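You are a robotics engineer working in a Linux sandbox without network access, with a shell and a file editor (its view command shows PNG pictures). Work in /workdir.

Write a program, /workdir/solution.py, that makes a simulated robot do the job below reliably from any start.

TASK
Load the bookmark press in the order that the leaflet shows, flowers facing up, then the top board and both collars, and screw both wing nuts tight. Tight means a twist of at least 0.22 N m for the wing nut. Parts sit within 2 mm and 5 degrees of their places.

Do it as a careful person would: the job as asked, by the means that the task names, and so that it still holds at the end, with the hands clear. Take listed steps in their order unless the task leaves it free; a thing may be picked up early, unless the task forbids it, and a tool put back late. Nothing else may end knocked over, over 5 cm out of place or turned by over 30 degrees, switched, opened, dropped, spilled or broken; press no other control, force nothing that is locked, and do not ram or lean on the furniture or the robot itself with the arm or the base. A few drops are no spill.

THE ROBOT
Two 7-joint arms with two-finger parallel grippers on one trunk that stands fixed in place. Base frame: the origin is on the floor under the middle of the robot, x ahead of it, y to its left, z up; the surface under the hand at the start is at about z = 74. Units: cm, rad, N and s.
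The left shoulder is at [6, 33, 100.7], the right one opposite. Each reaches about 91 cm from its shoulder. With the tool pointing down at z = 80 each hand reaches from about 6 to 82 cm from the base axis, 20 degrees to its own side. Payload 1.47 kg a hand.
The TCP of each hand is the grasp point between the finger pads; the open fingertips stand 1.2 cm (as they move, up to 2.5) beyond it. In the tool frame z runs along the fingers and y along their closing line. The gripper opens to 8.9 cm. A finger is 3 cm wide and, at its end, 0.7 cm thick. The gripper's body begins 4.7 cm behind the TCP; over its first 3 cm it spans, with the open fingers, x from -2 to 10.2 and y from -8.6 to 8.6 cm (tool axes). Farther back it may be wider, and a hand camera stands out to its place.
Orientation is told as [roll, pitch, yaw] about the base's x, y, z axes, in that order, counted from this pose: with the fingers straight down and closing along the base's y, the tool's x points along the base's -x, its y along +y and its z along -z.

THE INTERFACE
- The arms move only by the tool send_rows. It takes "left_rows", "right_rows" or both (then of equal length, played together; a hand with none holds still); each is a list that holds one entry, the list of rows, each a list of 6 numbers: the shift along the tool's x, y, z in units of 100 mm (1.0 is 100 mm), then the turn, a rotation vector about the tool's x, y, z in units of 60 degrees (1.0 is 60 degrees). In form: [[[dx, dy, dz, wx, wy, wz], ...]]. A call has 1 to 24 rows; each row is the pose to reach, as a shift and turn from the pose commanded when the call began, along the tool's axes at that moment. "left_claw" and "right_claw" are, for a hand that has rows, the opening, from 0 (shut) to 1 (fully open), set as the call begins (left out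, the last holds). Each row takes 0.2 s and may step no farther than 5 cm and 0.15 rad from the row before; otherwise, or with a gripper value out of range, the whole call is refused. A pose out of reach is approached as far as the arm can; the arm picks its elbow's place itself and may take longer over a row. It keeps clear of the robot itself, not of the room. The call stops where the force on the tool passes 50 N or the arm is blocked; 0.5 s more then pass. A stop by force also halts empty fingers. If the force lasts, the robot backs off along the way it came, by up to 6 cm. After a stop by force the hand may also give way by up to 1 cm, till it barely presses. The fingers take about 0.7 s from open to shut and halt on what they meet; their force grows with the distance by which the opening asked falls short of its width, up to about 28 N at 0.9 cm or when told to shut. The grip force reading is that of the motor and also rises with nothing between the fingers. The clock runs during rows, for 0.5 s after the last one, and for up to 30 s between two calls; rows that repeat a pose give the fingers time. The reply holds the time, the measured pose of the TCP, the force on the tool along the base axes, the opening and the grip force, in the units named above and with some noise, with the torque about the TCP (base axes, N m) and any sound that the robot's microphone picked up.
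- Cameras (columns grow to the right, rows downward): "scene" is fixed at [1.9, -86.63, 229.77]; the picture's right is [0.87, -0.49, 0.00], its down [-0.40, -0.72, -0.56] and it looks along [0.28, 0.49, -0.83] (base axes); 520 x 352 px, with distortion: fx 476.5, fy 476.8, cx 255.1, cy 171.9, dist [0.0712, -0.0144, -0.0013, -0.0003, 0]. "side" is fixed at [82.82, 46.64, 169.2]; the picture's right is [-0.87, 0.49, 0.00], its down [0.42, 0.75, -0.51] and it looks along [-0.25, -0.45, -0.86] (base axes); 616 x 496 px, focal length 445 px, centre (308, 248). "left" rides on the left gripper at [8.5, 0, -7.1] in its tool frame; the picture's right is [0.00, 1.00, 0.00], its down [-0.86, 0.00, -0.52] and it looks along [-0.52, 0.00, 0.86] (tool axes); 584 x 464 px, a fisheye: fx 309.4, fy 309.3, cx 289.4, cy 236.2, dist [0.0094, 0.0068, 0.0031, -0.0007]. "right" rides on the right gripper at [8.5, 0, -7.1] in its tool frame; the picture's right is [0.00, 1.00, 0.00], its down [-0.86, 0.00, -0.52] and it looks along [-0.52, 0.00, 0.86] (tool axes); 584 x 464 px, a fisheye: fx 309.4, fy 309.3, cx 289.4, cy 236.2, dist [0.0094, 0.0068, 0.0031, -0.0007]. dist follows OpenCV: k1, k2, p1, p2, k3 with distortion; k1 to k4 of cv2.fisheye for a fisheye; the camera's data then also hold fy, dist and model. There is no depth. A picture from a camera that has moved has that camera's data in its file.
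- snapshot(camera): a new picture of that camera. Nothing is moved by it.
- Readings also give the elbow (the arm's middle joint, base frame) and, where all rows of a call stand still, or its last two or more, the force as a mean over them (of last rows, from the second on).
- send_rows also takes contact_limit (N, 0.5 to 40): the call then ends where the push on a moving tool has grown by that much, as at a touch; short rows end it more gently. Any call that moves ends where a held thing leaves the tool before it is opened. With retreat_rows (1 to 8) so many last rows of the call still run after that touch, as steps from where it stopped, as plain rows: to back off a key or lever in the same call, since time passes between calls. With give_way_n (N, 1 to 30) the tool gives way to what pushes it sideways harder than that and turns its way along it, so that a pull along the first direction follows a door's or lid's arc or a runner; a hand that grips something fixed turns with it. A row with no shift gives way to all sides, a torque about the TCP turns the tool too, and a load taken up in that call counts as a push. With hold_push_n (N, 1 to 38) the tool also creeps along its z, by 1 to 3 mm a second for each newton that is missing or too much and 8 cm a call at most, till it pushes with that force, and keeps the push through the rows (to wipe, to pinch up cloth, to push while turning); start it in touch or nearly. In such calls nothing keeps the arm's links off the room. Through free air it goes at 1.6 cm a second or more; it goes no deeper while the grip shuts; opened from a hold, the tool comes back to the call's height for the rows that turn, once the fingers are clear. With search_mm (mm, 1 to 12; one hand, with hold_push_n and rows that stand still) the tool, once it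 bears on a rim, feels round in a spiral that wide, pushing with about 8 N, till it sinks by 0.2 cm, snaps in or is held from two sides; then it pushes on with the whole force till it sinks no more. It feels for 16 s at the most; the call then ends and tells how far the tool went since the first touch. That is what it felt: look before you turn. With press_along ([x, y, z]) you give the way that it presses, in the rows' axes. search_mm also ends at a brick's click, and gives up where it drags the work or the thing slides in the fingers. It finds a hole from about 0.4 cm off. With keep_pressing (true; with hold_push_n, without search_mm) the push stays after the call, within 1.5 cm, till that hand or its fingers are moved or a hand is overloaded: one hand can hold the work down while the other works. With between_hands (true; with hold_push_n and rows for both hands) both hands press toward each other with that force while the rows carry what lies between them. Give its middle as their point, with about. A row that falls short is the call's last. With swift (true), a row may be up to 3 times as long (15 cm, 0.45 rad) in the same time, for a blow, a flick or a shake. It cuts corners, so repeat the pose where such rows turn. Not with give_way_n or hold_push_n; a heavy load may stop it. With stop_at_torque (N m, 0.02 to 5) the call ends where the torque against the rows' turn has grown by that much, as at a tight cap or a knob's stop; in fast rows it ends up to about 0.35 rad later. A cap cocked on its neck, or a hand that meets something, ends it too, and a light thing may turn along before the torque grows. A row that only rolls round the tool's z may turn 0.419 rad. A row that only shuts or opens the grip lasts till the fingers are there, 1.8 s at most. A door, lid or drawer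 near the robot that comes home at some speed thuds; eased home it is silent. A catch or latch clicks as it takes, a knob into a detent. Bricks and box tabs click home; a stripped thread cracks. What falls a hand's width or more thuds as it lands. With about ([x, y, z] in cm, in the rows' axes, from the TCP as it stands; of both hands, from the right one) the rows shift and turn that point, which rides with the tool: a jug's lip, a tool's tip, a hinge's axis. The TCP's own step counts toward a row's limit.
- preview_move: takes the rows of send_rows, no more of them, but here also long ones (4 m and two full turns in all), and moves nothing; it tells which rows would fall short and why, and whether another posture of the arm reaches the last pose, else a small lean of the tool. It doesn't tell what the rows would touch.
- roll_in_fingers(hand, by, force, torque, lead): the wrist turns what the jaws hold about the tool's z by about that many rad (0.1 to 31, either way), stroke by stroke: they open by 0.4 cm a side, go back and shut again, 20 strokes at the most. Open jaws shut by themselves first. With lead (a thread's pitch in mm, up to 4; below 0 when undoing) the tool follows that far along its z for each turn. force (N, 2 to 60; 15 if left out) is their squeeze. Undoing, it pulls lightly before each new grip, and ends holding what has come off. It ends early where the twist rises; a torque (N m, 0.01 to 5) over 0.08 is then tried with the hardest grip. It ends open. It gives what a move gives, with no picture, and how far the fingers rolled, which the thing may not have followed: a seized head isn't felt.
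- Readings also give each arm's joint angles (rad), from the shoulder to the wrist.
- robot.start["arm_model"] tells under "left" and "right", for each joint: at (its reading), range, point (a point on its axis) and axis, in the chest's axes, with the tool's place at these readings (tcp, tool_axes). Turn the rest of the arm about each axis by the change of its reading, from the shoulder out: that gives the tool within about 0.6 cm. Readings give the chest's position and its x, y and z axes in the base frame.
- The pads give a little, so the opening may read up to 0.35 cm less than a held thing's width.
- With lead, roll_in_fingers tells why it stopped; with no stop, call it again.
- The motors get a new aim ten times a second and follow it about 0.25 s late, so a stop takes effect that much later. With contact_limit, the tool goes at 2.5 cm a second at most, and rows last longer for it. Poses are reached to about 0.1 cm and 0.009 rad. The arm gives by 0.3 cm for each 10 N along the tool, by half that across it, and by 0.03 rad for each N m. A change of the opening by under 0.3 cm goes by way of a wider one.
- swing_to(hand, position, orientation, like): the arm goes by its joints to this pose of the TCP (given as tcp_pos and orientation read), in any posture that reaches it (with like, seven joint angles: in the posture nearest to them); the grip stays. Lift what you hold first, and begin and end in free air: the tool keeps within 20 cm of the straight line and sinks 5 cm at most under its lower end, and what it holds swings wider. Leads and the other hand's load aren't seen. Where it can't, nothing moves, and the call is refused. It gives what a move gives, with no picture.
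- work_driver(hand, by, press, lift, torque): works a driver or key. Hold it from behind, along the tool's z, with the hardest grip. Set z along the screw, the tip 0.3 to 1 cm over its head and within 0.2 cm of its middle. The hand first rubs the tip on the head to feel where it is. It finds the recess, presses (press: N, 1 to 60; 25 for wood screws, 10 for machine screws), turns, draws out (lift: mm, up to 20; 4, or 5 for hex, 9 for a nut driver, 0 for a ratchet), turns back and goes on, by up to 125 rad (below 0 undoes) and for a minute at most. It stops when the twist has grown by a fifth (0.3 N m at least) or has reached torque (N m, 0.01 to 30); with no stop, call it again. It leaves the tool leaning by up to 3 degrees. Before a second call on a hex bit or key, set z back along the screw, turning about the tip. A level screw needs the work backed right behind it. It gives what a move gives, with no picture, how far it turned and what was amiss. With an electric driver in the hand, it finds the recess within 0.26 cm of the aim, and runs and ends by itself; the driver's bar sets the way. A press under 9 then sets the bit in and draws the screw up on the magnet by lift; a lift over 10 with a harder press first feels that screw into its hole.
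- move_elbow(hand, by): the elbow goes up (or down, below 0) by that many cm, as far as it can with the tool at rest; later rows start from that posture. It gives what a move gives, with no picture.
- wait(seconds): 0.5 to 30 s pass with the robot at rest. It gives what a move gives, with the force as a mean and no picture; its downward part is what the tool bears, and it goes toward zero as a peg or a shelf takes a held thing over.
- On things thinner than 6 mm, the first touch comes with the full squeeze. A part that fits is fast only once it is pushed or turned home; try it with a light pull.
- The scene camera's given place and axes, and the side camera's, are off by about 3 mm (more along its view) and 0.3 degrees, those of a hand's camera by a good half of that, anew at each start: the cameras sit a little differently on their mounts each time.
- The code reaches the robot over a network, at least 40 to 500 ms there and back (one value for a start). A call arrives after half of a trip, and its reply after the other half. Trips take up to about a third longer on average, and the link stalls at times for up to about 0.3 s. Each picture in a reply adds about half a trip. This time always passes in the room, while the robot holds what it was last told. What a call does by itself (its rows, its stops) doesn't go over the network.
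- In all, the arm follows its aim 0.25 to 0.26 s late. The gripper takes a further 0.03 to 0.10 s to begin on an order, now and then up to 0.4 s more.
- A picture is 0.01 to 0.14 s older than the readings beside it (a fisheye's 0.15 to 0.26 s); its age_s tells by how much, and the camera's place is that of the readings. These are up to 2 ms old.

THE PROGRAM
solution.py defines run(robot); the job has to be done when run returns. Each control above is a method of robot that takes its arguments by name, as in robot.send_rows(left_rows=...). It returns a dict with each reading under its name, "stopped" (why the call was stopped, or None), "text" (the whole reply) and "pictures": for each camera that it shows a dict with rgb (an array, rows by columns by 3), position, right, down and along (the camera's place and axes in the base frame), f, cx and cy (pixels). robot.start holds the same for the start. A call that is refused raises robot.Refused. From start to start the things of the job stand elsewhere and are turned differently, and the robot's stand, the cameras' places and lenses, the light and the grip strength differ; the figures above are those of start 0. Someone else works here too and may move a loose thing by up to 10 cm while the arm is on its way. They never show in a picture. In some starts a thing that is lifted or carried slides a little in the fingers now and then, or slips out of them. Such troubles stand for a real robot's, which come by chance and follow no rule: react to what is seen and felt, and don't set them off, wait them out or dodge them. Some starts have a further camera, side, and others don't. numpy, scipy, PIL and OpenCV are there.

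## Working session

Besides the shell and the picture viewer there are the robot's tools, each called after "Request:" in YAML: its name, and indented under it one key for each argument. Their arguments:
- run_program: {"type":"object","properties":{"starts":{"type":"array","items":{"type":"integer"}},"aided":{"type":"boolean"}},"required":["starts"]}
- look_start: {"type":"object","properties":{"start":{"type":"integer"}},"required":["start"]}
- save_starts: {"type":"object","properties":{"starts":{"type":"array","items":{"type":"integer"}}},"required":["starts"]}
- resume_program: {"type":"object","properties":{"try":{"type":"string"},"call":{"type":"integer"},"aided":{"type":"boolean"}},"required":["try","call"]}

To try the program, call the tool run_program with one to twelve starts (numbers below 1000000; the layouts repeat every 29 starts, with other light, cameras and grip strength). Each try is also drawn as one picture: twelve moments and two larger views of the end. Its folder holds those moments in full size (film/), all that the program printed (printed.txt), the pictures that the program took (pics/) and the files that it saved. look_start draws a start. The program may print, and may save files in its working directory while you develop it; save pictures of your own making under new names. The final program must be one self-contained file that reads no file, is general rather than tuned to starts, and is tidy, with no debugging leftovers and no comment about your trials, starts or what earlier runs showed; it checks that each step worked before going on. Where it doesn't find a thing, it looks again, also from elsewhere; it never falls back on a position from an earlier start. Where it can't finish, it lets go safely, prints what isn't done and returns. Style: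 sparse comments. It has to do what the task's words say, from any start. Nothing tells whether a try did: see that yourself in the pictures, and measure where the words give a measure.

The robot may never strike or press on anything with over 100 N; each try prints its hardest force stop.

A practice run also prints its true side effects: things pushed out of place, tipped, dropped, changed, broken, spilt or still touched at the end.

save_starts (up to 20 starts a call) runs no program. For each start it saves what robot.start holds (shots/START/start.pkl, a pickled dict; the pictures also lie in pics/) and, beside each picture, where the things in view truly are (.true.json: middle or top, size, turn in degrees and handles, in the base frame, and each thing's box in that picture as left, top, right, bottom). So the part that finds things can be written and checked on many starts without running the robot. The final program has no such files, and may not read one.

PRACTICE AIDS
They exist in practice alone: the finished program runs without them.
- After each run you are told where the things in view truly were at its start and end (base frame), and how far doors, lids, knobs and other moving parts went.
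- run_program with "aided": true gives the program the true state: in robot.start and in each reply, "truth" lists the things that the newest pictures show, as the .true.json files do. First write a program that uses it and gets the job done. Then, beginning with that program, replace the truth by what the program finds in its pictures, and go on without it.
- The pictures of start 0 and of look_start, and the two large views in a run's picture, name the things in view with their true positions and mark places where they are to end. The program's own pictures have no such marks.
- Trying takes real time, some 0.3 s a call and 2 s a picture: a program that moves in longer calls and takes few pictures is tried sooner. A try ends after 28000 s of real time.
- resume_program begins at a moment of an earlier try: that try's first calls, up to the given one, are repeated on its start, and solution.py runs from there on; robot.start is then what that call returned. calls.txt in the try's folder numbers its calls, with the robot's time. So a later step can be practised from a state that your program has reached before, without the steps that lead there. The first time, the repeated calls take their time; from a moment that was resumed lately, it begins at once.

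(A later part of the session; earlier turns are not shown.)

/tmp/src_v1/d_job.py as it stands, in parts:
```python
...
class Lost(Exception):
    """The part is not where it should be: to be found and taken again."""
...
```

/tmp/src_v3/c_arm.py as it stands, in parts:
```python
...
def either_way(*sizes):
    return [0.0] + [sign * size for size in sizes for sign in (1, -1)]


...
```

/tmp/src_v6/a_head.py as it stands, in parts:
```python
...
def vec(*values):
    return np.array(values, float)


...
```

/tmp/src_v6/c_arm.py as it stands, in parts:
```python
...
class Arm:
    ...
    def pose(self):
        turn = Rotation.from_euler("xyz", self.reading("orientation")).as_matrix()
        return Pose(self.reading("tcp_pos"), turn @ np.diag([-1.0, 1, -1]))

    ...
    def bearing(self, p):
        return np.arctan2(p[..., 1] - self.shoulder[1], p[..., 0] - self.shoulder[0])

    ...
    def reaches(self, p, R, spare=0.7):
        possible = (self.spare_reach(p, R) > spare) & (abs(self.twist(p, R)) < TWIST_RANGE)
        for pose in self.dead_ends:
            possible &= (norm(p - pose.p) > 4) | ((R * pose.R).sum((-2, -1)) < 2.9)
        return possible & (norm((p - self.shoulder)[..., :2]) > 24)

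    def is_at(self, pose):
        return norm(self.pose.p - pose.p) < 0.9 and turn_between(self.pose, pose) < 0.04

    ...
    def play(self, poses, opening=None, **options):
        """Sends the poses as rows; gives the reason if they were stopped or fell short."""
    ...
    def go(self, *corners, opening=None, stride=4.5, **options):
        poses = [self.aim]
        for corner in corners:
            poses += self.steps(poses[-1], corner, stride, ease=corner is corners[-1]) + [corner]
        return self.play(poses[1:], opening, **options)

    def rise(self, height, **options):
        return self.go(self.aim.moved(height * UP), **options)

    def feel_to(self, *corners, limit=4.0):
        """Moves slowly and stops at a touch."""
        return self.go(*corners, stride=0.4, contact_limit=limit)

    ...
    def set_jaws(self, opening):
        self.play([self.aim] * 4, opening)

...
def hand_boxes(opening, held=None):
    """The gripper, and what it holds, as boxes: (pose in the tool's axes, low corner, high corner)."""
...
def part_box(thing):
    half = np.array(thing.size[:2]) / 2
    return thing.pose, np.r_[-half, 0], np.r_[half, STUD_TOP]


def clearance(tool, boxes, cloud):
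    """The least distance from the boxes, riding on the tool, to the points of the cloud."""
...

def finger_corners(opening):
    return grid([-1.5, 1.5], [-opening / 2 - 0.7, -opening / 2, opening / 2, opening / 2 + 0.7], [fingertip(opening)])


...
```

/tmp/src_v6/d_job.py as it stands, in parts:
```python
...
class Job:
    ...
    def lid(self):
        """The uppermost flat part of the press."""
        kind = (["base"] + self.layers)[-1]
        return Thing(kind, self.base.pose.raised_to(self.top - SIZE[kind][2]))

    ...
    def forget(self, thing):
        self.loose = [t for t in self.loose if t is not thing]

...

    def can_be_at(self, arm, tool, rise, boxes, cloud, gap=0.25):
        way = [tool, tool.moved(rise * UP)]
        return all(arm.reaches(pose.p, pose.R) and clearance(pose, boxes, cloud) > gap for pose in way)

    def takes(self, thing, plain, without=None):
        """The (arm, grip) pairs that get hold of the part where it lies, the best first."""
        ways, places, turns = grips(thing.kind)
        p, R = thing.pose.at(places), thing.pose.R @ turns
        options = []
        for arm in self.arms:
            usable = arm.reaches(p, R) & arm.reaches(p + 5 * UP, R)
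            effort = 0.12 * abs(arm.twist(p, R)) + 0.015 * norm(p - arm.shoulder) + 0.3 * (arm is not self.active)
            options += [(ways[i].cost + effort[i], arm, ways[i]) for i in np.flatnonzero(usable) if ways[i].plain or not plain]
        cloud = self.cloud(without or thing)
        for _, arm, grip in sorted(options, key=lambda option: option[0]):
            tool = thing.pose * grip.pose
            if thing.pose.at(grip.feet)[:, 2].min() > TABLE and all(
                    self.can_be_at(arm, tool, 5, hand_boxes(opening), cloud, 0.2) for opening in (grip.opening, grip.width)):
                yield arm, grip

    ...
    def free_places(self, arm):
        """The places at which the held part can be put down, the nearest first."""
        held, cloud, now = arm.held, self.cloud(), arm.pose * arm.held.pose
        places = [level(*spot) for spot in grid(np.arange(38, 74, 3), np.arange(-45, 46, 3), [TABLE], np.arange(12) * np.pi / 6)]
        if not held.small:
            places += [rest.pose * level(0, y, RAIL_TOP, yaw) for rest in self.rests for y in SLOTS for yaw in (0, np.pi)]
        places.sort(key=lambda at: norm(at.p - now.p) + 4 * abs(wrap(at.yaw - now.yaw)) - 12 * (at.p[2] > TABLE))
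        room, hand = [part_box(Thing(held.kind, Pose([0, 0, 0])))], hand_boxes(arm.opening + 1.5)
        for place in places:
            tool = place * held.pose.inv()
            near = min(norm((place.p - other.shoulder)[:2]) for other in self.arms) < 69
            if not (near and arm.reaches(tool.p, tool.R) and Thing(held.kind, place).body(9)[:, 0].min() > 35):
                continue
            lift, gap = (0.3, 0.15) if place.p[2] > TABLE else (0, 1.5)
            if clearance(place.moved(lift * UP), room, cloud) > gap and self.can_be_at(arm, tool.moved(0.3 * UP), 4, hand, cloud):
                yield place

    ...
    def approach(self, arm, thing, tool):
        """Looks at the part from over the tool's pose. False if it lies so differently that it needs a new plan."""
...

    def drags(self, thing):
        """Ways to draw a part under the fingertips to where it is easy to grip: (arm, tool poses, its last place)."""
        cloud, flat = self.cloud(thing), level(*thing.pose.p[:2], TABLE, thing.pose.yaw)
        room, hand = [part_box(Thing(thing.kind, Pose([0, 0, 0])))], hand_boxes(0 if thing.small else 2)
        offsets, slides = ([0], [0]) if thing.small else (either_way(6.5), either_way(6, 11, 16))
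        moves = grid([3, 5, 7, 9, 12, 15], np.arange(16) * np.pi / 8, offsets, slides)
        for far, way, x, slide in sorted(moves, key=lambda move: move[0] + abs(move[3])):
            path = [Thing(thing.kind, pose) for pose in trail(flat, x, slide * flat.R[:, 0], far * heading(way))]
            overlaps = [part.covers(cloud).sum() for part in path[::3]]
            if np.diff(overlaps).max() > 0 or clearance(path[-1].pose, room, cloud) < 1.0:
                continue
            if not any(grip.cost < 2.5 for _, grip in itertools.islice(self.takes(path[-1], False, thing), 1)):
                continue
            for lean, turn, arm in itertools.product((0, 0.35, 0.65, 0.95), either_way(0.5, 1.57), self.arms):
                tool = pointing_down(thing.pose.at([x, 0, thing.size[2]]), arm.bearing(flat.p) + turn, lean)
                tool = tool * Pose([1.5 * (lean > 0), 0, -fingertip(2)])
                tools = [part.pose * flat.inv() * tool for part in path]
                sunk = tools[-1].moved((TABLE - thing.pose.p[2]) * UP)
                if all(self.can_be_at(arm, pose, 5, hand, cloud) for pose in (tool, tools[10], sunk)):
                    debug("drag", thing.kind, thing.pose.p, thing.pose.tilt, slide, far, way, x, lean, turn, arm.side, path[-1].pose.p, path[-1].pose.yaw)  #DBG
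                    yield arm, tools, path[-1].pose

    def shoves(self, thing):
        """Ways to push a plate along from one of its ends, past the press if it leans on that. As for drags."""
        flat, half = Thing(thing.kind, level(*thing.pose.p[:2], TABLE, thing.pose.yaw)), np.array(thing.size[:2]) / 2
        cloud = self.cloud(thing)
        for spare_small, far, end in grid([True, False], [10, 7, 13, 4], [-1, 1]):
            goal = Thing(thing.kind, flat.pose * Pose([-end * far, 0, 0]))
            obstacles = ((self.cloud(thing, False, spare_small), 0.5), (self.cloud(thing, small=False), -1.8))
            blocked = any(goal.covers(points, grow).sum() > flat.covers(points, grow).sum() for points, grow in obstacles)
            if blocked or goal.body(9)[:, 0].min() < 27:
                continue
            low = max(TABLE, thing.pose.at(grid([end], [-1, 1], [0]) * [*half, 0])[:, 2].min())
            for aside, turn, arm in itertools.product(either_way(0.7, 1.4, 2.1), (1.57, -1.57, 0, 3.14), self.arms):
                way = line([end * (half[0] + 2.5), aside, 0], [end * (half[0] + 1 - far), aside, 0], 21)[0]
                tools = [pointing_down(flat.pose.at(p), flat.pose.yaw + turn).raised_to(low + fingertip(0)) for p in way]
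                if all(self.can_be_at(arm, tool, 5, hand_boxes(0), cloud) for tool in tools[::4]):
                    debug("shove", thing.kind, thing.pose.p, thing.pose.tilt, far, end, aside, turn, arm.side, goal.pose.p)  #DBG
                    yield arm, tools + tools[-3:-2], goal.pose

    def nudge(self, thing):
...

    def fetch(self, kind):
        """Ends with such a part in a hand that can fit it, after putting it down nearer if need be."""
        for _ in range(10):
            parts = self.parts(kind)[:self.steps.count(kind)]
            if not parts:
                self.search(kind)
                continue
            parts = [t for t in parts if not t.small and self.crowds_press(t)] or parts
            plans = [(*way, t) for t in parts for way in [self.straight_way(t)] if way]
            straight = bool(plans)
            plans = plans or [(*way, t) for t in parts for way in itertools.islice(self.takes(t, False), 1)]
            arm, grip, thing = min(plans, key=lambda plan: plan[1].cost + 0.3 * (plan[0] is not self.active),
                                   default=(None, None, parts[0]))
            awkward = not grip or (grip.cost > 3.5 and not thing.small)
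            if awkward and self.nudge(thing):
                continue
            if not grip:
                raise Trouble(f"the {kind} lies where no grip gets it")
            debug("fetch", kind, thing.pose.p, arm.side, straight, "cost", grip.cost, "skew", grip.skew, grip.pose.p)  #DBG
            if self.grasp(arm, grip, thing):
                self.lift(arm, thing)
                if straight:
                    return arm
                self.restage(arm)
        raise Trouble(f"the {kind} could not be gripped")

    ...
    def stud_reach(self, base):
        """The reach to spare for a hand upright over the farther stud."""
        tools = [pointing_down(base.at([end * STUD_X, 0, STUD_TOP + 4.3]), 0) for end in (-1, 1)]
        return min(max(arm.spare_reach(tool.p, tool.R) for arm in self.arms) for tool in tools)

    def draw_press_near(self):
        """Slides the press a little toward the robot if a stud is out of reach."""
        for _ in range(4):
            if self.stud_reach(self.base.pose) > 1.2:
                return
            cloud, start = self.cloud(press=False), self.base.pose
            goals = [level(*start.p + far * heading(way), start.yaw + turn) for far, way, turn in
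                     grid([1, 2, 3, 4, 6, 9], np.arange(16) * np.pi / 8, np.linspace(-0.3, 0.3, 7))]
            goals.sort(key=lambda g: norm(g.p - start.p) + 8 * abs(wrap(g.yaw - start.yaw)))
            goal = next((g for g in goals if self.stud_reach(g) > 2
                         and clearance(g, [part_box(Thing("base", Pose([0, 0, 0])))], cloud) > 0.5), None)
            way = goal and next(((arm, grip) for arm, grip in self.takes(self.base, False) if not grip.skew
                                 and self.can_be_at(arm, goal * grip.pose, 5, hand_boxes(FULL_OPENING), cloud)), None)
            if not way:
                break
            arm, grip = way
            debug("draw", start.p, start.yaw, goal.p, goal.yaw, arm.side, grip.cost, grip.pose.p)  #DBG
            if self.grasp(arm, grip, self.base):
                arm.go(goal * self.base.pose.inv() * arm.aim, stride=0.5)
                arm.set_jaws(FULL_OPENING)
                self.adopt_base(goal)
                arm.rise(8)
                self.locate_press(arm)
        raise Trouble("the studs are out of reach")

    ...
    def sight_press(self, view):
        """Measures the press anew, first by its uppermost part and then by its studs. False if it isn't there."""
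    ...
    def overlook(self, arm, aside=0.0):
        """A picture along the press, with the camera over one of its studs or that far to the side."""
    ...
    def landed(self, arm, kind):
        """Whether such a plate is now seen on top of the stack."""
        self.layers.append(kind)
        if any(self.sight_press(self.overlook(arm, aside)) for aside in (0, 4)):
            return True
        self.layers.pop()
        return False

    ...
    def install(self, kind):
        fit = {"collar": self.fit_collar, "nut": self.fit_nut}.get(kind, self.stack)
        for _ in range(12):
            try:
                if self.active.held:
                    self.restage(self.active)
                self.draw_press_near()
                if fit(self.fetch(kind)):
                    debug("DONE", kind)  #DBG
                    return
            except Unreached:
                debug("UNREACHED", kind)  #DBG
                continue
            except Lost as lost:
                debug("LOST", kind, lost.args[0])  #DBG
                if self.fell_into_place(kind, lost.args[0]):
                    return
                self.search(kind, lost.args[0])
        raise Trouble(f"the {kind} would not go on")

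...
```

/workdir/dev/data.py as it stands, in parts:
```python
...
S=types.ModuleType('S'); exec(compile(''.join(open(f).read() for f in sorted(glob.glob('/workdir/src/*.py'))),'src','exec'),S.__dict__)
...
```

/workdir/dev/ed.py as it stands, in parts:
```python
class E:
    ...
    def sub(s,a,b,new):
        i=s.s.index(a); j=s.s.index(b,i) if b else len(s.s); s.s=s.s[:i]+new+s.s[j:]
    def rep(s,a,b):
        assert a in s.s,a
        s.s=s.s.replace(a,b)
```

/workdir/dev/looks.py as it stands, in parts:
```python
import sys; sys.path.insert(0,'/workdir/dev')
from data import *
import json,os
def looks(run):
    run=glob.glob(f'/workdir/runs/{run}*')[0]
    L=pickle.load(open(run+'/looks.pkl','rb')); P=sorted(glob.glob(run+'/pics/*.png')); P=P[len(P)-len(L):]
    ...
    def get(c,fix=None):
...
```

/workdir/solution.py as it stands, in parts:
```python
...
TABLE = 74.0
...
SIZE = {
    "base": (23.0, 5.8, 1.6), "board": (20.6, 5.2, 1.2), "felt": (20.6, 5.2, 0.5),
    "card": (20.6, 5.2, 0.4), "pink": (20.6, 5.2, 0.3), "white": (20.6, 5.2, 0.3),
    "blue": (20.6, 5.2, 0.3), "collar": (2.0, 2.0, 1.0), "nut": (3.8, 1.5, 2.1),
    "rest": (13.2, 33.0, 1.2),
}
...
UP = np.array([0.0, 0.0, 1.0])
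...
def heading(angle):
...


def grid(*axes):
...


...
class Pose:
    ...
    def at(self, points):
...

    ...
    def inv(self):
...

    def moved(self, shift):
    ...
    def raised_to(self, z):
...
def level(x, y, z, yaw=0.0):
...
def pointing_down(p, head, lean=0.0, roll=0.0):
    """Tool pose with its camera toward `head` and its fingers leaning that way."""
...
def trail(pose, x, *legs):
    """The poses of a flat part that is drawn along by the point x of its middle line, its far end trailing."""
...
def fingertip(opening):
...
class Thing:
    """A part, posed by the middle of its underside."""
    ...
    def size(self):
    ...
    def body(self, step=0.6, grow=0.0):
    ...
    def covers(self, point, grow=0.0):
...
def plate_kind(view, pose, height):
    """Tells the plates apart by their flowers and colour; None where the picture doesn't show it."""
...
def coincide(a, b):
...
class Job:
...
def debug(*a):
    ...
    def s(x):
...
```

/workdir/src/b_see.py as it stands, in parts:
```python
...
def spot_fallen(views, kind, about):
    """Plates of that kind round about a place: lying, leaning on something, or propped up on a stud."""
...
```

```bash
cd /workdir && cat dev/data.py | head -40; sed -n 118,195p runs/018_start223/log.txt | cut -c1-220
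```

```text
import sys,pickle,numpy as np,cv2,glob,importlib.util,types
sys.path.insert(0,'/workdir/dev')
S=types.ModuleType('S'); exec(compile(''.join(open(f).read() for f in sorted(glob.glob('/workdir/src/*.py'))),'src','exec'),S.__dict__)
globals().update({k:v for k,v in S.__dict__.items() if not k.startswith('__')})
np.set_printoptions(precision=2,suppress=True,linewidth=170)
NAMES={'press base':'base','felt pad':'felt','pink blotter':'pink','white blotter':'white','blue blotter':'blue','corrugated card':'card','top board':'board','brass collar':'collar','wing nut':'nut'}
def tool(r,h): return Pose(r[h+'_tcp_pos'],Rotation.from_euler('xyz',r[h+'_orientation']).as_matrix()@np.diag([-1.,1,-1]))
def things(tr):
    out=[]
    for t in tr:
        if t['name'] in NAMES:
            k=NAMES[t['name']]; z=t['foot_top_z'][0]
            if k=='board': z=t['centre'][2]-.6
            th=Thing(k,level(*t['centre'][:2],z,np.radians(t['yaw']))); th.t=t; out.append(th)
    return out
def load(s,run='006'):
    D=pickle.load(open(glob.glob(f'/workdir/runs/{run}_start{s}/D.pkl')[0],'rb')); fix={'left':np.zeros(6),'right':np.zeros(6)}; V=[]
    for d in D:
        v=View(d['pic'],fix[d['h']],tool(d['r'],d['h']),d['r'][d['h']+'_opening']); v.tag=d['tag']; v.h=d['h']; v.truth=things(d['truth']); V.append(v)
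    return V,fix
def draw(v,ths,k=2,load=0):
    im=cv2.resize(v.rgb[...,::-1].astype(np.uint8),None,fx=k,fy=k,interpolation=cv2.INTER_CUBIC)
    cs,_=cv2.findContours(cv2.resize(v.free,None,fx=k,fy=k,interpolation=cv2.INTER_NEAREST),cv2.RETR_LIST,cv2.CHAIN_APPROX_SIMPLE); cv2.drawContours(im,cs,-1,(255,128,0),1)
    for t in ths:
        P,e,_,_=match_edges(v,t,3)
        for u,x in zip(v.pixel(P),e): cv2.circle(im,tuple(int(a) for a in ((u+.5)*k-.5)*8),8,(0,255,0) if abs(x)<1.1 else (0,0,255),-1,cv2.LINE_AA,3)
    return im
def loadcal(s):
    V,fix=load(s); f,T=pickle.load(open(f'/tmp/cal{s}.pkl','rb'))
    for h in fix: fix[h][:]=f[h]
    return V,[Thing(k,Pose(p,R)) for k,p,R in T]
S.debug=lambda *a:None
[110]  mv r 9 [ 55.27 -35.99  79.51] err [ 0.01 -0.07 -0.08] op 5.18 F [ 0.4 -0.5 -0.6] Tz 0.01 sag 0.24 J7 -1.18  
[111] held card q 0.861 [0.087 0.087 1.939] rv [ 0.    -0.006  0.001] {0:0.917 2:0.800 4:1.000 5:0.833}
[112]  mv r 16 [ 55.   -10.49  85.47] err [-0.12  0.11 -0.09] op 5.18 F [1.  1.2 0.1] Tz -0.03 sag 0.33 J7 -0.83  
[112] INJECT card [ 55.092 -10.404  83.531] base [-5.75  -0.008  9.531] yaw -0.041
[113]  mv r 2 [55.09 -6.68 85.56] err [-0.01  0.02  0.  ] op 8.88 F [-0.3 -0.1 -0.5] Tz 0.00 sag 0.36 J7 -0.78 {right_claw:0.993} 
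[114]  mv r 4 [55.09 -6.67 85.58] err [-0.01  0.03  0.02] op 0.01 F [-0.2  0.4 -0.2] Tz -0.03 sag 0.36 J7 -0.78 {right_claw:0.000} 
[114] LOST card [55.09 -6.67 85.58]
[115]  mv r 14 [55.14 -6.63 95.93] err [ 0.05  0.04 -0.07] op 8.86 F [0.  0.  0.5] Tz 0.02 sag 0.20 J7 0.14 {right_claw:1.000} 
[117]  mv r 10 [55.26 -6.66 99.92] err [ 0.17  0.01 -0.08] op 8.86 F [ 1.  -0.6  1. ] Tz -0.02 sag 0.30 J7 -1.02 {right_claw:1.000} 
[119]  mv r 19 [ 55.05  -6.68 100.01] err [-0.04 -0.01  0.01] op 8.86 F [ 0.9 -0.1 -0.6] Tz 0.04 sag 0.14 J7 1.28 {right_claw:1.000} 
[120] searched card [(array([47.408, 22.693, 75.202]), np.float64(0.001645708259866925), 3.8036740558292284), (array([ 55.059, -10.353,  80.163]), np.float64(0.37502837538612066), np.float64(0.9868551587301587))]
[120] fetch card [ 55.059 -10.353  80.163] right True cost 0.000 skew 0.000 [0.    0.    1.885]
[121]  mv r 24 [55.1  -9.71 86.97] err [ 0.04 -0.05  0.05] op 8.86 F [ 0.4  0.  -0.8] Tz 0.01 sag 0.38 J7 -0.58 {right_claw:1.000} 
[122]  mv r 1 [55.13 -9.6  86.84] err [ 0.07  0.06 -0.08] op 8.86 F [-0.8  0.1  1.1] Tz -0.02 sag 0.38 J7 -0.58 {right_claw:1.000} 
[124]  mv r 8 [50.08 -9.21 90.9 ] err [-0.03  0.07  0.02] op 8.86 F [-0.8  0.3  0.1] Tz 0.02 sag 0.29 J7 -0.57 {right_claw:1.000} 
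[126]  mv r 8 [55.06 -9.61 86.89] err [-0.03  0.02  0.01] op 8.86 F [ 0.9 -0.6  0.2] Tz -0.01 sag 0.36 J7 -0.59 {right_claw:1.000} 
[126] seen card [ 55.16  -10.396  80.175] [ 0.101 -0.043  0.012] dyaw 0.001 tilt 0.379 {0:1.000 1:1.000 2:0.935 4:1.000 5:1.000}
[127]  mv r 9 [55.26 -9.71 83.49] err [ 0.01 -0.01 -0.04] op 6.69 F [ 0.7 -0.2  0.1] Tz 0.00 sag 0.39 J7 -0.58 {right_claw:0.745} 
[128]  mv r 5 [55.17 -9.64 81.95] err [-0.08  0.06  0.02] op 6.69 F [-0.1 -0.4  0.8] Tz 0.02 sag 0.39 J7 -0.57 {contact_limit:4.000} 
[129]  mv r 4 [55.2  -9.62 81.96] err [-0.02  0.06  0.03] op 5.22 F [0.1 0.  0.5] Tz -0.03 sag 0.39 J7 -0.56 {right_claw:0.000} 
[130]  mv r 11 [55.21 -9.71 86.  ] err [-0.01 -0.03 -0.06] op 5.22 F [ 0.2  0.3 -0.8] Tz -0.03 sag 0.38 J7 -0.61  
[131] held card q 0.881 [-0.1    0.126  1.943] rv [-0.     0.006  0.001] {0:0.826 2:0.960 4:0.833 5:1.000}
[132]  mv r 12 [55.03 -4.53 84.08] err [-0.02  0.01 -0.06] op 5.22 F [-0.3  0.7  0.5] Tz 0.00 sag 0.44 J7 -0.70  
[133] held card q 0.953 [-0.073  0.102  1.95 ] rv [-0.     0.006  0.002] {0:0.957 2:0.917 4:1.000 5:1.000}
[133] tip [ 0.004  0.025 -0.001] 0.680 1.000
[134]  mv r 8 [55.09 -4.46 81.74] err [ 0.01  0.08 -0.01] op 5.22 F [ 0.1  0.2 -0.7] Tz 0.02 sag 0.45 J7 -0.68 {contact_limit:2.500} 
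[135] held card q 0.830 [-0.093  0.101  1.965] rv [0.    0.006 0.003] {0:0.957 2:0.750 4:0.833 5:0.917}
[136]  mv r 9 [55.16 -4.58 78.81] err [ 0.08 -0.06  0.05] op 5.22 F [ 0.2 -0.3  0.4] Tz -0.03 sag 0.48 J7 -0.66 {contact_limit:4.000} 
[137]  mv r 4 [55.16 -4.59 78.81] err [ 0.05 -0.05  0.03] op 6.75 F [-0.2 -0.2  0.1] Tz -0.02 sag 0.48 J7 -0.66 {right_claw:0.767} 
[138]  mv r 8 [55.17 -4.59 85.82] err [-0.01  0.04  0.02] op 8.88 F [-0.9 -0.2  0.1] Tz -0.02 sag 0.43 J7 -0.73 {right_claw:1.000} 
[139] lid card [0.03  0.028 0.017] 0.002 {0:1.000 1:0.857 2:0.219 3:1.000 4:0.833 5:0.667} card
[139] tip [-0.021 -0.016 -0.001] 0.545 1.000
[139] studs [[-0.019  0.017 -0.   ] [-0.019  0.017 -0.001]] {0:1.000 1:1.000}
[139] DONE card
[139] fetch white [55.535 23.916 75.206] left True cost 0.000 skew 0.000 [-0.    -0.     1.885]
[140]  mv r 22 [ 26.96 -46.16 101.85] err [-0.04 -0.16 -0.15] op 8.88 F [ 0.7  0.3 -0.1] Tz 0.03 sag 0.25 J7 -0.23 {right_claw:1.000} 
[141]  mv l 21 [55.46 23.9  82.06] err [-0.07 -0.02 -0.03] op 8.88 F [0.2 0.6 0.2] Tz -0.01 sag 0.21 J7 -1.43 {left_claw:1.000} 
[142] seen white [55.529 23.932 75.194] [-0.006  0.015 -0.011] dyaw -0.001 tilt 0.000 {0:1.000 1:1.000 2:1.000 3:1.000 4:1.000 5:1.000}
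[143]  mv l 9 [55.49 23.88 78.6 ] err [-0.04 -0.05  0.02] op 6.61 F [0.4 1.3 0.8] Tz 0.00 sag 0.23 J7 -1.47 {left_claw:0.745} 
[144]  mv l 5 [55.63 23.93 77.08] err [ 0.1 -0.   0. ] op 6.61 F [-0.3  1.   0.3] Tz 0.01 sag 0.27 J7 -1.50 {contact_limit:4.000} 
[145]  mv l 4 [55.64 23.93 77.1 ] err [ 0.08 -0.    0.02] op 5.17 F [-0.3 -1.1  0.1] Tz 0.06 sag 0.27 J7 -1.50 {left_claw:0.000} 
[146]  mv l 9 [55.55 23.93 79.67] err [-0.02 -0.    0.09] op 5.17 F [ 0.   0.2 -0.2] Tz -0.03 sag 0.24 J7 -1.47  
[147] held white q 1.000 [-0.023 -0.005  1.947] rv [0.    0.001 0.006] {0:1.000 1:1.000 2:1.000 4:1.000}
[148]  mv l 15 [55.16  1.   85.83] err [-0.08 -0.05  0.21] op 5.17 F [-0.1  0.1 -0.8] Tz -0.01 sag 0.22 J7 -1.13  
[148] INJECT white [55.167  1.023 83.883] base [5.671 0.088 9.883] yaw 0.026
[149]  mv l 2 [55.08 -2.75 85.66] err [-0.1   0.02  0.04] op 8.87 F [0.  0.1 0.2] Tz 0.00 sag 0.26 J7 -1.11 {left_claw:0.993} 
[150]  mv l 4 [55.08 -2.73 85.65] err [-0.09  0.04  0.02] op 0.01 F [ 0.2 -0.2 -0.2] Tz 0.02 sag 0.26 J7 -1.11 {left_claw:0.000} 
[150] LOST white [55.08 -2.73 85.65]
[151]  mv l 22 [ 27.02  46.17 101.88] err [ 0.02  0.17 -0.12] op 8.88 F [-0.3 -0.9 -0.3] Tz 0.01 sag 0.67 J7 0.52 {left_claw:1.000} 
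[152]  mv r 18 [55.09 -2.88 96.03] err [ 0.01 -0.15  0.03] op 8.88 F [-0.9 -0.4  0.3] Tz 0.02 sag 0.55 J7 0.32 {right_claw:1.000} 
[154]  mv r 10 [55.12 -2.85 99.99] err [ 0.04 -0.12 -0.01] op 8.88 F [0.8 0.9 0.1] Tz -0.01 sag 0.73 J7 -0.81 {right_claw:1.000} 
[156] elbow 0.298 [ 0.027 -0.051 -0.077] time_s: 328.3left_tcp_pos: [27.02, 46.17, 101.88]left_orientation: [0.005, -0.004, -2.592]left_ft_force: [-0.4, -0.2, 0.2]left_wrist_torque: [0.0, -0.01, -0.02]left_opening: 8.88l
[157]  mv r 19 [55.14 -2.75 99.91] err [ 0.06 -0.02 -0.09] op 8.88 F [-0.1 -0.4  0.3] Tz 0.04 sag 0.13 J7 1.27 {right_claw:1.000} 
[159]  mv r 14 [ 47.02 -35.96 104.15] err [0.02 0.04 0.15] op 8.88 F [ 0.5 -0.6  0.1] Tz 0.00 sag 0.00 J7 -0.06 {right_claw:1.000} 
[161]  mv r 11 [ 65.94 -35.95 104.  ] err [-0.06  0.05  0.  ] op 8.88 F [ 0.  -0.4  0.1] Tz -0.01 sag 0.00 J7 -0.09 {right_claw:1.000} 
[163]  mv r 13 [ 63.99  -8.91 104.1 ] err [-0.01  0.09  0.1 ] op 8.88 F [ 0.2  0.2 -0.8] Tz 0.04 sag 0.05 J7 0.61 {right_claw:1.000} 
[165]  mv r 10 [ 46.88  -8.98 104.14] err [-0.12  0.02  0.14] op 8.88 F [ 0.4 -0.1  0.5] Tz -0.04 sag 0.03 J7 0.56 {right_claw:1.000} 
[167]  mv r 16 [ 26.93 -45.97 102.05] err [-0.07  0.03  0.05] op 8.88 F [1.  0.3 0.3] Tz 0.00 sag 0.34 J7 0.27 {right_claw:1.000} 
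[168]  mv l 11 [ 46.97  36.01 103.97] err [-0.03  0.01 -0.03] op 8.88 F [0.8 0.2 0.4] Tz 0.01 sag 0.33 J7 0.18 {left_claw:1.000} 
[170]  mv l 11 [ 65.94  35.95 104.06] err [-0.06 -0.05  0.06] op 8.88 F [-0.4 -0.1 -0.4] Tz 0.00 sag 0.13 J7 -0.21 {left_claw:1.000} 
[172]  mv l 13 [ 63.93   9.04 103.95] err [-0.07  0.04 -0.05] op 8.88 F [-0.7 -0.2 -0.2] Tz 0.00 sag 0.22 J7 0.40 {left_claw:1.000} 
[174]  mv l 10 [ 47.04   8.91 103.98] err [ 0.04 -0.09 -0.02] op 8.88 F [ 1.1 -0.3  0.1] Tz 0.01 sag 0.08 J7 0.64 {left_claw:1.000} 
[176]  mv l 14 [41.   42.99 96.87] err [ 0.   -0.01 -0.13] op 8.88 F [ 0.2  1.2 -0.5] Tz 0.02 sag 0.73 J7 0.28 {left_claw:1.000} 
[178] elbow 0.272 [-0.01  -0.036 -0.141] time_s: 376.0left_tcp_pos: [40.99, 42.96, 96.81]left_orientation: [0.002, 0.101, 3.142]left_ft_force: [-0.9, -0.6, 0.0]left_wrist_torque: [0.02, -0.04, 0.03]left_opening: 8.88left
[179]  mv l 11 [60.07 42.98 97.02] err [ 0.07 -0.02  0.02] op 8.88 F [0.4 0.2 0.3] Tz 0.00 sag 0.01 J7 -0.35 {left_claw:1.000} 
[181]  mv l 13 [58.   16.   96.97] err [ 0.    0.   -0.03] op 8.88 F [ 0.6 -0.5 -0.7] Tz -0.01 sag 0.01 J7 0.56 {left_claw:1.000} 
[183]  mv l 10 [41.04 15.99 96.98] err [ 0.04 -0.01 -0.02] op 8.88 F [1.1 0.4 0.3] Tz -0.02 sag 0.08 J7 0.58 {left_claw:1.000} 
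[185]  mv l 14 [ 26.95  46.06 102.03] err [-0.05  0.06  0.03] op 8.88 F [-0.2  0.  -0.6] Tz 0.02 sag 0.63 J7 0.50 {left_claw:1.000} 
[186]  mv r 11 [ 40.98 -42.94  97.12] err [-0.02  0.06  0.12] op 8.88 F [-0.4  0.6  0.4] Tz -0.02 sag 0.22 J7 -0.11 {right_claw:1.000} 
[188]  mv r 11 [ 59.95 -43.08  96.91] err [-0.05 -0.08 -0.09] op 8.88 F [-0.2 -0.3 -0.2] Tz 0.00 sag 0.01 J7 -0.34 {right_claw:1.000} 
[190]  mv r 13 [ 58.05 -15.92  96.94] err [ 0.05  0.08 -0.06] op 8.88 F [0.4 1.2 0.2] Tz 0.03 sag 0.01 J7 0.58 {right_claw:1.000} 
[192]  mv r 10 [ 40.99 -15.98  96.97] err [-0.01  0.02 -0.03] op 8.88 F [-0.1 -0.1 -0.3] Tz 0.01 sag 0.06 J7 0.56 {right_claw:1.000} 
[193] searched white []
[194]  mv r 4 [ 41.   -15.98  96.97] err [ 0.    0.01 -0.02] op 8.88 F [-0.5  0.2 -0.2] Tz 0.01 sag 0.06 J7 0.56 {right_claw:1.000} 
[195]  mv r 7 [ 41.03 -15.91 100.99] err [0.03 0.08 0.  ] op 8.88 F [-0.2  0.2  0.2] Tz -0.01 sag 0.06 J7 0.55  
[196]  mv r 14 [ 27.01 -45.97 102.01] err [0.01 0.03 0.01] op 8.88 F [-0.5 -0.5 -0.4] Tz 0.01 sag 0.58 J7 0.46 {right_claw:1.000} 
```

```bash
cd /workdir && cat > /tmp/t1.py <<'EOF'
from looks import *
import time
g=looks('018_start223'); print([c for c in g.calls if 150<c<160])
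V=[g(c) for c in g.calls if 151<c<159]
t=time.time()
for p in S.spot_fallen(V,'white',vec(55.08,-2.73,85.65)): print(p.pose.p,p.pose.tilt,p.score)
print(time.time()-t)
EOF
PYTHONPATH=dev python /tmp/t1.py
```

```text
Traceback (most recent call last):
  File "/tmp/t1.py", line 1, in <module>
    from looks import *
  File "/workdir/dev/looks.py", line 2, in <module>
    from data import *
  File "/workdir/dev/data.py", line 1, in <module>
    import sys,pickle,numpy as np,cv2,glob,importlib.util,types
ModuleNotFoundError: No module named 'cv2'
```

```bash
cd /workdir && echo $PYTHONPATH; sed -i '1i import sys; sys.path.insert(0,"/workdir/dev")' /tmp/t1.py; python /tmp/t1.py
```

```text
[153, 155, 158]
[55.32  0.64 80.1 ] 0.32874737668251997 0.958994708994709
16.98152780532837
```

```bash
cd /workdir && cat > /tmp/e2.py <<'EOF'
import sys; sys.path.insert(0,'/workdir/dev')
from ed import E
with E('src/d_job.py') as e:
    e.sub('    def drags(self, thing):', '    def fetch(self, kind):', '''    def drags(self, thing):
        """Ways to draw a part under the fingertips to where it is easy to grip: (arm, tool poses, its last place)."""
        cloud, flat = self.cloud(thing), level(*thing.pose.p[:2], TABLE, thing.pose.yaw)
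        hand = hand_boxes(0 if thing.small else 2)
        offsets, slides = ([0], [0]) if thing.small else (either_way(6.5), either_way(6, 11, 16))
        moves = grid([3, 5, 7, 9, 12, 15], np.arange(16) * np.pi / 8, offsets, slides)
        for far, way, x, slide in sorted(moves, key=lambda move: move[0] + abs(move[3])):
            path = [Thing(thing.kind, pose) for pose in trail(flat, x, slide * flat.R[:, 0], far * heading(way))]
            if np.diff([part.covers(cloud).sum() for part in path[::3]]).max() > 0 or room_round(path[-1], cloud) < 1:
                continue
            if not any(grip.cost < 2.5 for _, grip in itertools.islice(self.takes(path[-1], False, thing), 1)):
                continue
            for lean, turn, arm in itertools.product((0, 0.35, 0.65, 0.95), either_way(0.5, 1.57), self.arms):
                tool = pointing_down(thing.pose.at([x, 0, thing.size[2]]), arm.bearing(flat.p) + turn, lean)
                tool = tool * Pose([1.5 * (lean > 0), 0, -fingertip(2)])
                tools = [part.pose * flat.inv() * tool for part in path]
                sunk = tools[-1].moved((TABLE - thing.pose.p[2]) * UP)
                if all(arm.can_be_at(pose, 5, hand, cloud) for pose in (tool, tools[10], sunk)):
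                    debug("drag", thing.kind, thing.pose.p, thing.pose.tilt, slide, far, way, x, lean, turn, arm.side, path[-1].pose.p, path[-1].pose.yaw)  #DBG
                    yield arm, tools, path[-1].pose
                    break

    def shoves(self, thing):
        """Ways to push a part along from one of its ends, past the press if it leans on that. As for drags."""
        flat, half = Thing(thing.kind, level(*thing.pose.p[:2], TABLE, thing.pose.yaw)), thing.size[0] / 2
        cloud = self.cloud(thing)
        for spare_small, far, end in grid([True, False], [10, 7, 13], [-1, 1]):
            goal = Thing(thing.kind, flat.pose * Pose([-end * far, 0, 0]))
            obstacles = ((self.cloud(thing, False, spare_small), 0.5), (self.cloud(thing, small=False), -1.8))
            if goal.body(9)[:, 0].min() < 27 or any(goal.covers(*o).sum() > flat.covers(*o).sum() for o in obstacles):
                continue
            for aside, turn, arm in itertools.product(either_way(0.7, 1.4, 2.1), (1.57, -1.57, 0, 3.14), self.arms):
                ends = [[end * x, aside, fingertip(0)] for x in (half + 2.5, half + 1 - far)]
                tools = [pointing_down(p, flat.pose.yaw + turn) for p in np.linspace(*flat.pose.at(ends), 21)]
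                if all(arm.can_be_at(tool, 5, hand_boxes(0), cloud) for tool in tools[::4]):
                    debug("shove", thing.kind, thing.pose.p, thing.pose.tilt, far, end, aside, turn, arm.side, goal.pose.p)  #DBG
                    yield arm, tools + tools[-3:-2], goal.pose
                    break

    def nudge(self, thing, patience):
        """Drags or shoves an awkward part in a way not yet tried on it as it lies. False if there is none."""
        tried = [means for means, before in self.nudged if coincide(before, thing)]
        slippery = not thing.small and (thing.kind == "felt" or thing.pose.tilt > 0.05)
        for means in sorted((self.shoves, self.drags) if slippery else (self.drags, self.shoves), key=tried.count):
            count, dragging = tried.count(means), means == self.drags
            for arm, tools, goal in itertools.islice(means(thing), count, patience):
                if not self.approach(arm, thing, tools[0]):
                    return True
                arm.set_jaws(2 if dragging and not thing.small else 0)
                arm.go(tools[0].moved(1.5 * UP), stride=1)
                arm.feel_to(tools[0].moved((-1.0 if dragging else -0.2) * UP), limit=2)
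                arm.play([tool.raised_to(arm.aim.p[2]) for tool in tools[:1] * 2 + tools],
                         hold_push_n=4 if dragging else 2, press_along=(-UP @ arm.aim.R).tolist())
                arm.rise(5, stride=1)
                self.nudged.append((means, thing))
                self.forget(thing)
                raise Lost(goal.p)
        return False

''')
    e.rep('''            if awkward and self.nudge(thing):''','''            if awkward and self.nudge(thing, 1 if grip else 4):''')
    e.rep('''    def can_be_at(self, arm, tool, rise, boxes, cloud, gap=0.25):
        way = [tool, tool.moved(rise * UP)]
        return all(arm.reaches(pose.p, pose.R) and clearance(pose, boxes, cloud) > gap for pose in way)

''','')
    e.s=e.s.replace('self.can_be_at(arm, ','arm.can_be_at(')
    e.rep('''        room, hand = [part_box(Thing(held.kind, Pose([0, 0, 0])))], hand_boxes(arm.opening + 1.5)
''','''        hand = hand_boxes(arm.opening + 1.5)
''')
    e.rep('''            if clearance(place.moved(lift * UP), room, cloud) > gap and arm.can_be_at(tool.moved(0.3 * UP), 4, hand, cloud):
                yield place''','''            if room_round(Thing(held.kind, place.moved(lift * UP)), cloud) > gap:
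                if arm.can_be_at(tool.moved(0.3 * UP), 4, hand, cloud):
                    yield place''')
    e.rep('''            goal = next((g for g in goals if self.stud_reach(g) > 2
                         and clearance(g, [part_box(Thing("base", Pose([0, 0, 0])))], cloud) > 0.5), None)''',
    '''            goal = next((g for g in goals if self.stud_reach(g) > 2 and room_round(Thing("base", g), cloud) > 0.5), None)''')
    e.rep('''        if any(self.sight_press(self.overlook(arm, aside)) for aside in (0, 4)):
            return True
''','''        for aside in (0, 4):
            view = self.overlook(arm, aside)
            if self.sight_press(view) and plate_kind(view, self.lid().pose, SIZE[kind][2]):
                return True
''')
    e.rep('''        for _ in range(12):
            try:''','''        for _ in range(16):
            try:''')
with E('src/c_arm.py') as e:
    e.rep('''    def is_at(self, pose):''','''    def can_be_at(self, tool, rise, boxes, cloud, gap=0.25):
        """Whether the pose, and the one that much above it, are within reach and clear of the cloud."""
        way = [tool, tool.moved(rise * UP)]
        return all(self.reaches(pose.p, pose.R) and clearance(pose, boxes, cloud) > gap for pose in way)

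    def is_at(self, pose):''')
    e.rep('''def finger_corners(opening):''','''def room_round(thing, cloud):
    return clearance(thing.pose, [part_box(Thing(thing.kind, Pose([0, 0, 0])))], cloud)


def finger_corners(opening):''')
EOF
python /tmp/e2.py; cat dev/build.py; python dev/build.py final; awk 'length>120 {print FILENAME": "FNR": "$0}' solution.py
```

```text
import sys,glob,re
src=''.join(open(f).read() for f in sorted(glob.glob('/workdir/src/*.py')))
if 'final' in sys.argv:
    src=''.join(l for l in src.splitlines(True) if '#DBG' not in l).replace('debug_start(Job(robot))','Job(robot)')
    assert 'debug' not in src
else:
    src+=open('/workdir/dev/debug.py').read()
    for f in sys.argv[1:]: src+='\n'+open(f).read()
open('/workdir/solution.py','w').write(src); compile(src,'s','exec'); print(src.count('\n'),'lines')
1697 lines
solution.py: 430:             misfit = [np.minimum(abs(join([match_edges(v, t, 3) for v in views])[1]), 1.5).mean() for t in (flat, thing)]
solution.py: 614:         for xs, ys, weight in (([0.5, 1], np.arange(-20.5, 21, cell), 1), ([-0.5, -1], np.arange(-20.5, 21, cell), -0.7),
solution.py: 883:                 (0, np.pi), leans, either_way(0.08, 0.2, 0.4), either_way(0.2, 0.4, 0.55), either_way(2.3, 4.5, 6.5), depths):
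solution.py: 974:             twins = [t for t in self.loose if same_place(t, thing) and (t.kind == thing.kind or t.small or coincide(t, thing))]
solution.py: 1029:                 pose = pointing_down(np.r_[about[:2], TABLE + height] - 28 * lean * heading(head + turn / 3), head, lean)
solution.py: 1126:             options += [(ways[i].cost + effort[i], arm, ways[i]) for i in np.flatnonzero(usable) if ways[i].plain or not plain]
solution.py: 1147:         for seat, tool in sorted(tools, key=lambda t: abs(arm.twist(t[1].p, t[1].R)) + 0.05 * norm(t[1].p - arm.shoulder)):
solution.py: 1148:             turns = [Pose(tool.p, rot(0, 0, a) @ tool.R) for a in ((-1.6, -0.8, 0, 0.8, 1.6) if kind == "nut" else (0,))]
solution.py: 1161:         places = [level(*spot) for spot in grid(np.arange(38, 74, 3), np.arange(-45, 46, 3), [TABLE], np.arange(12) * np.pi / 6)]
solution.py: 1163:             places += [rest.pose * level(0, y, RAIL_TOP, yaw) for rest in self.rests for y in SLOTS for yaw in (0, np.pi)]
solution.py: 1202:             fit = refine([view], Thing(arm.held.kind, guess), vec(1.5, 0.1, 0.3, 0.002, 0.15, 0.02), (9, 7, 5, 4, 3, 2, 2))
solution.py: 1256:         """Lifts the part that the fingers have just shut on; they have centred it, and turned a plate square to them."""
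solution.py: 1284:         handy = (place for place in itertools.islice(self.free_places(arm), 300) if self.straight_way(Thing(arm.held.kind, place)))
solution.py: 1388:             goal = next((g for g in goals if self.stud_reach(g) > 2 and room_round(Thing("base", g), cloud) > 0.5), None)
solution.py: 1420:             studs = refine([view], Thing("studs", self.base.pose), vec(0.1, 0.1, 0.005, 0.001, 0.001, 0.01), (4, 3, 3, 2, 2))
```

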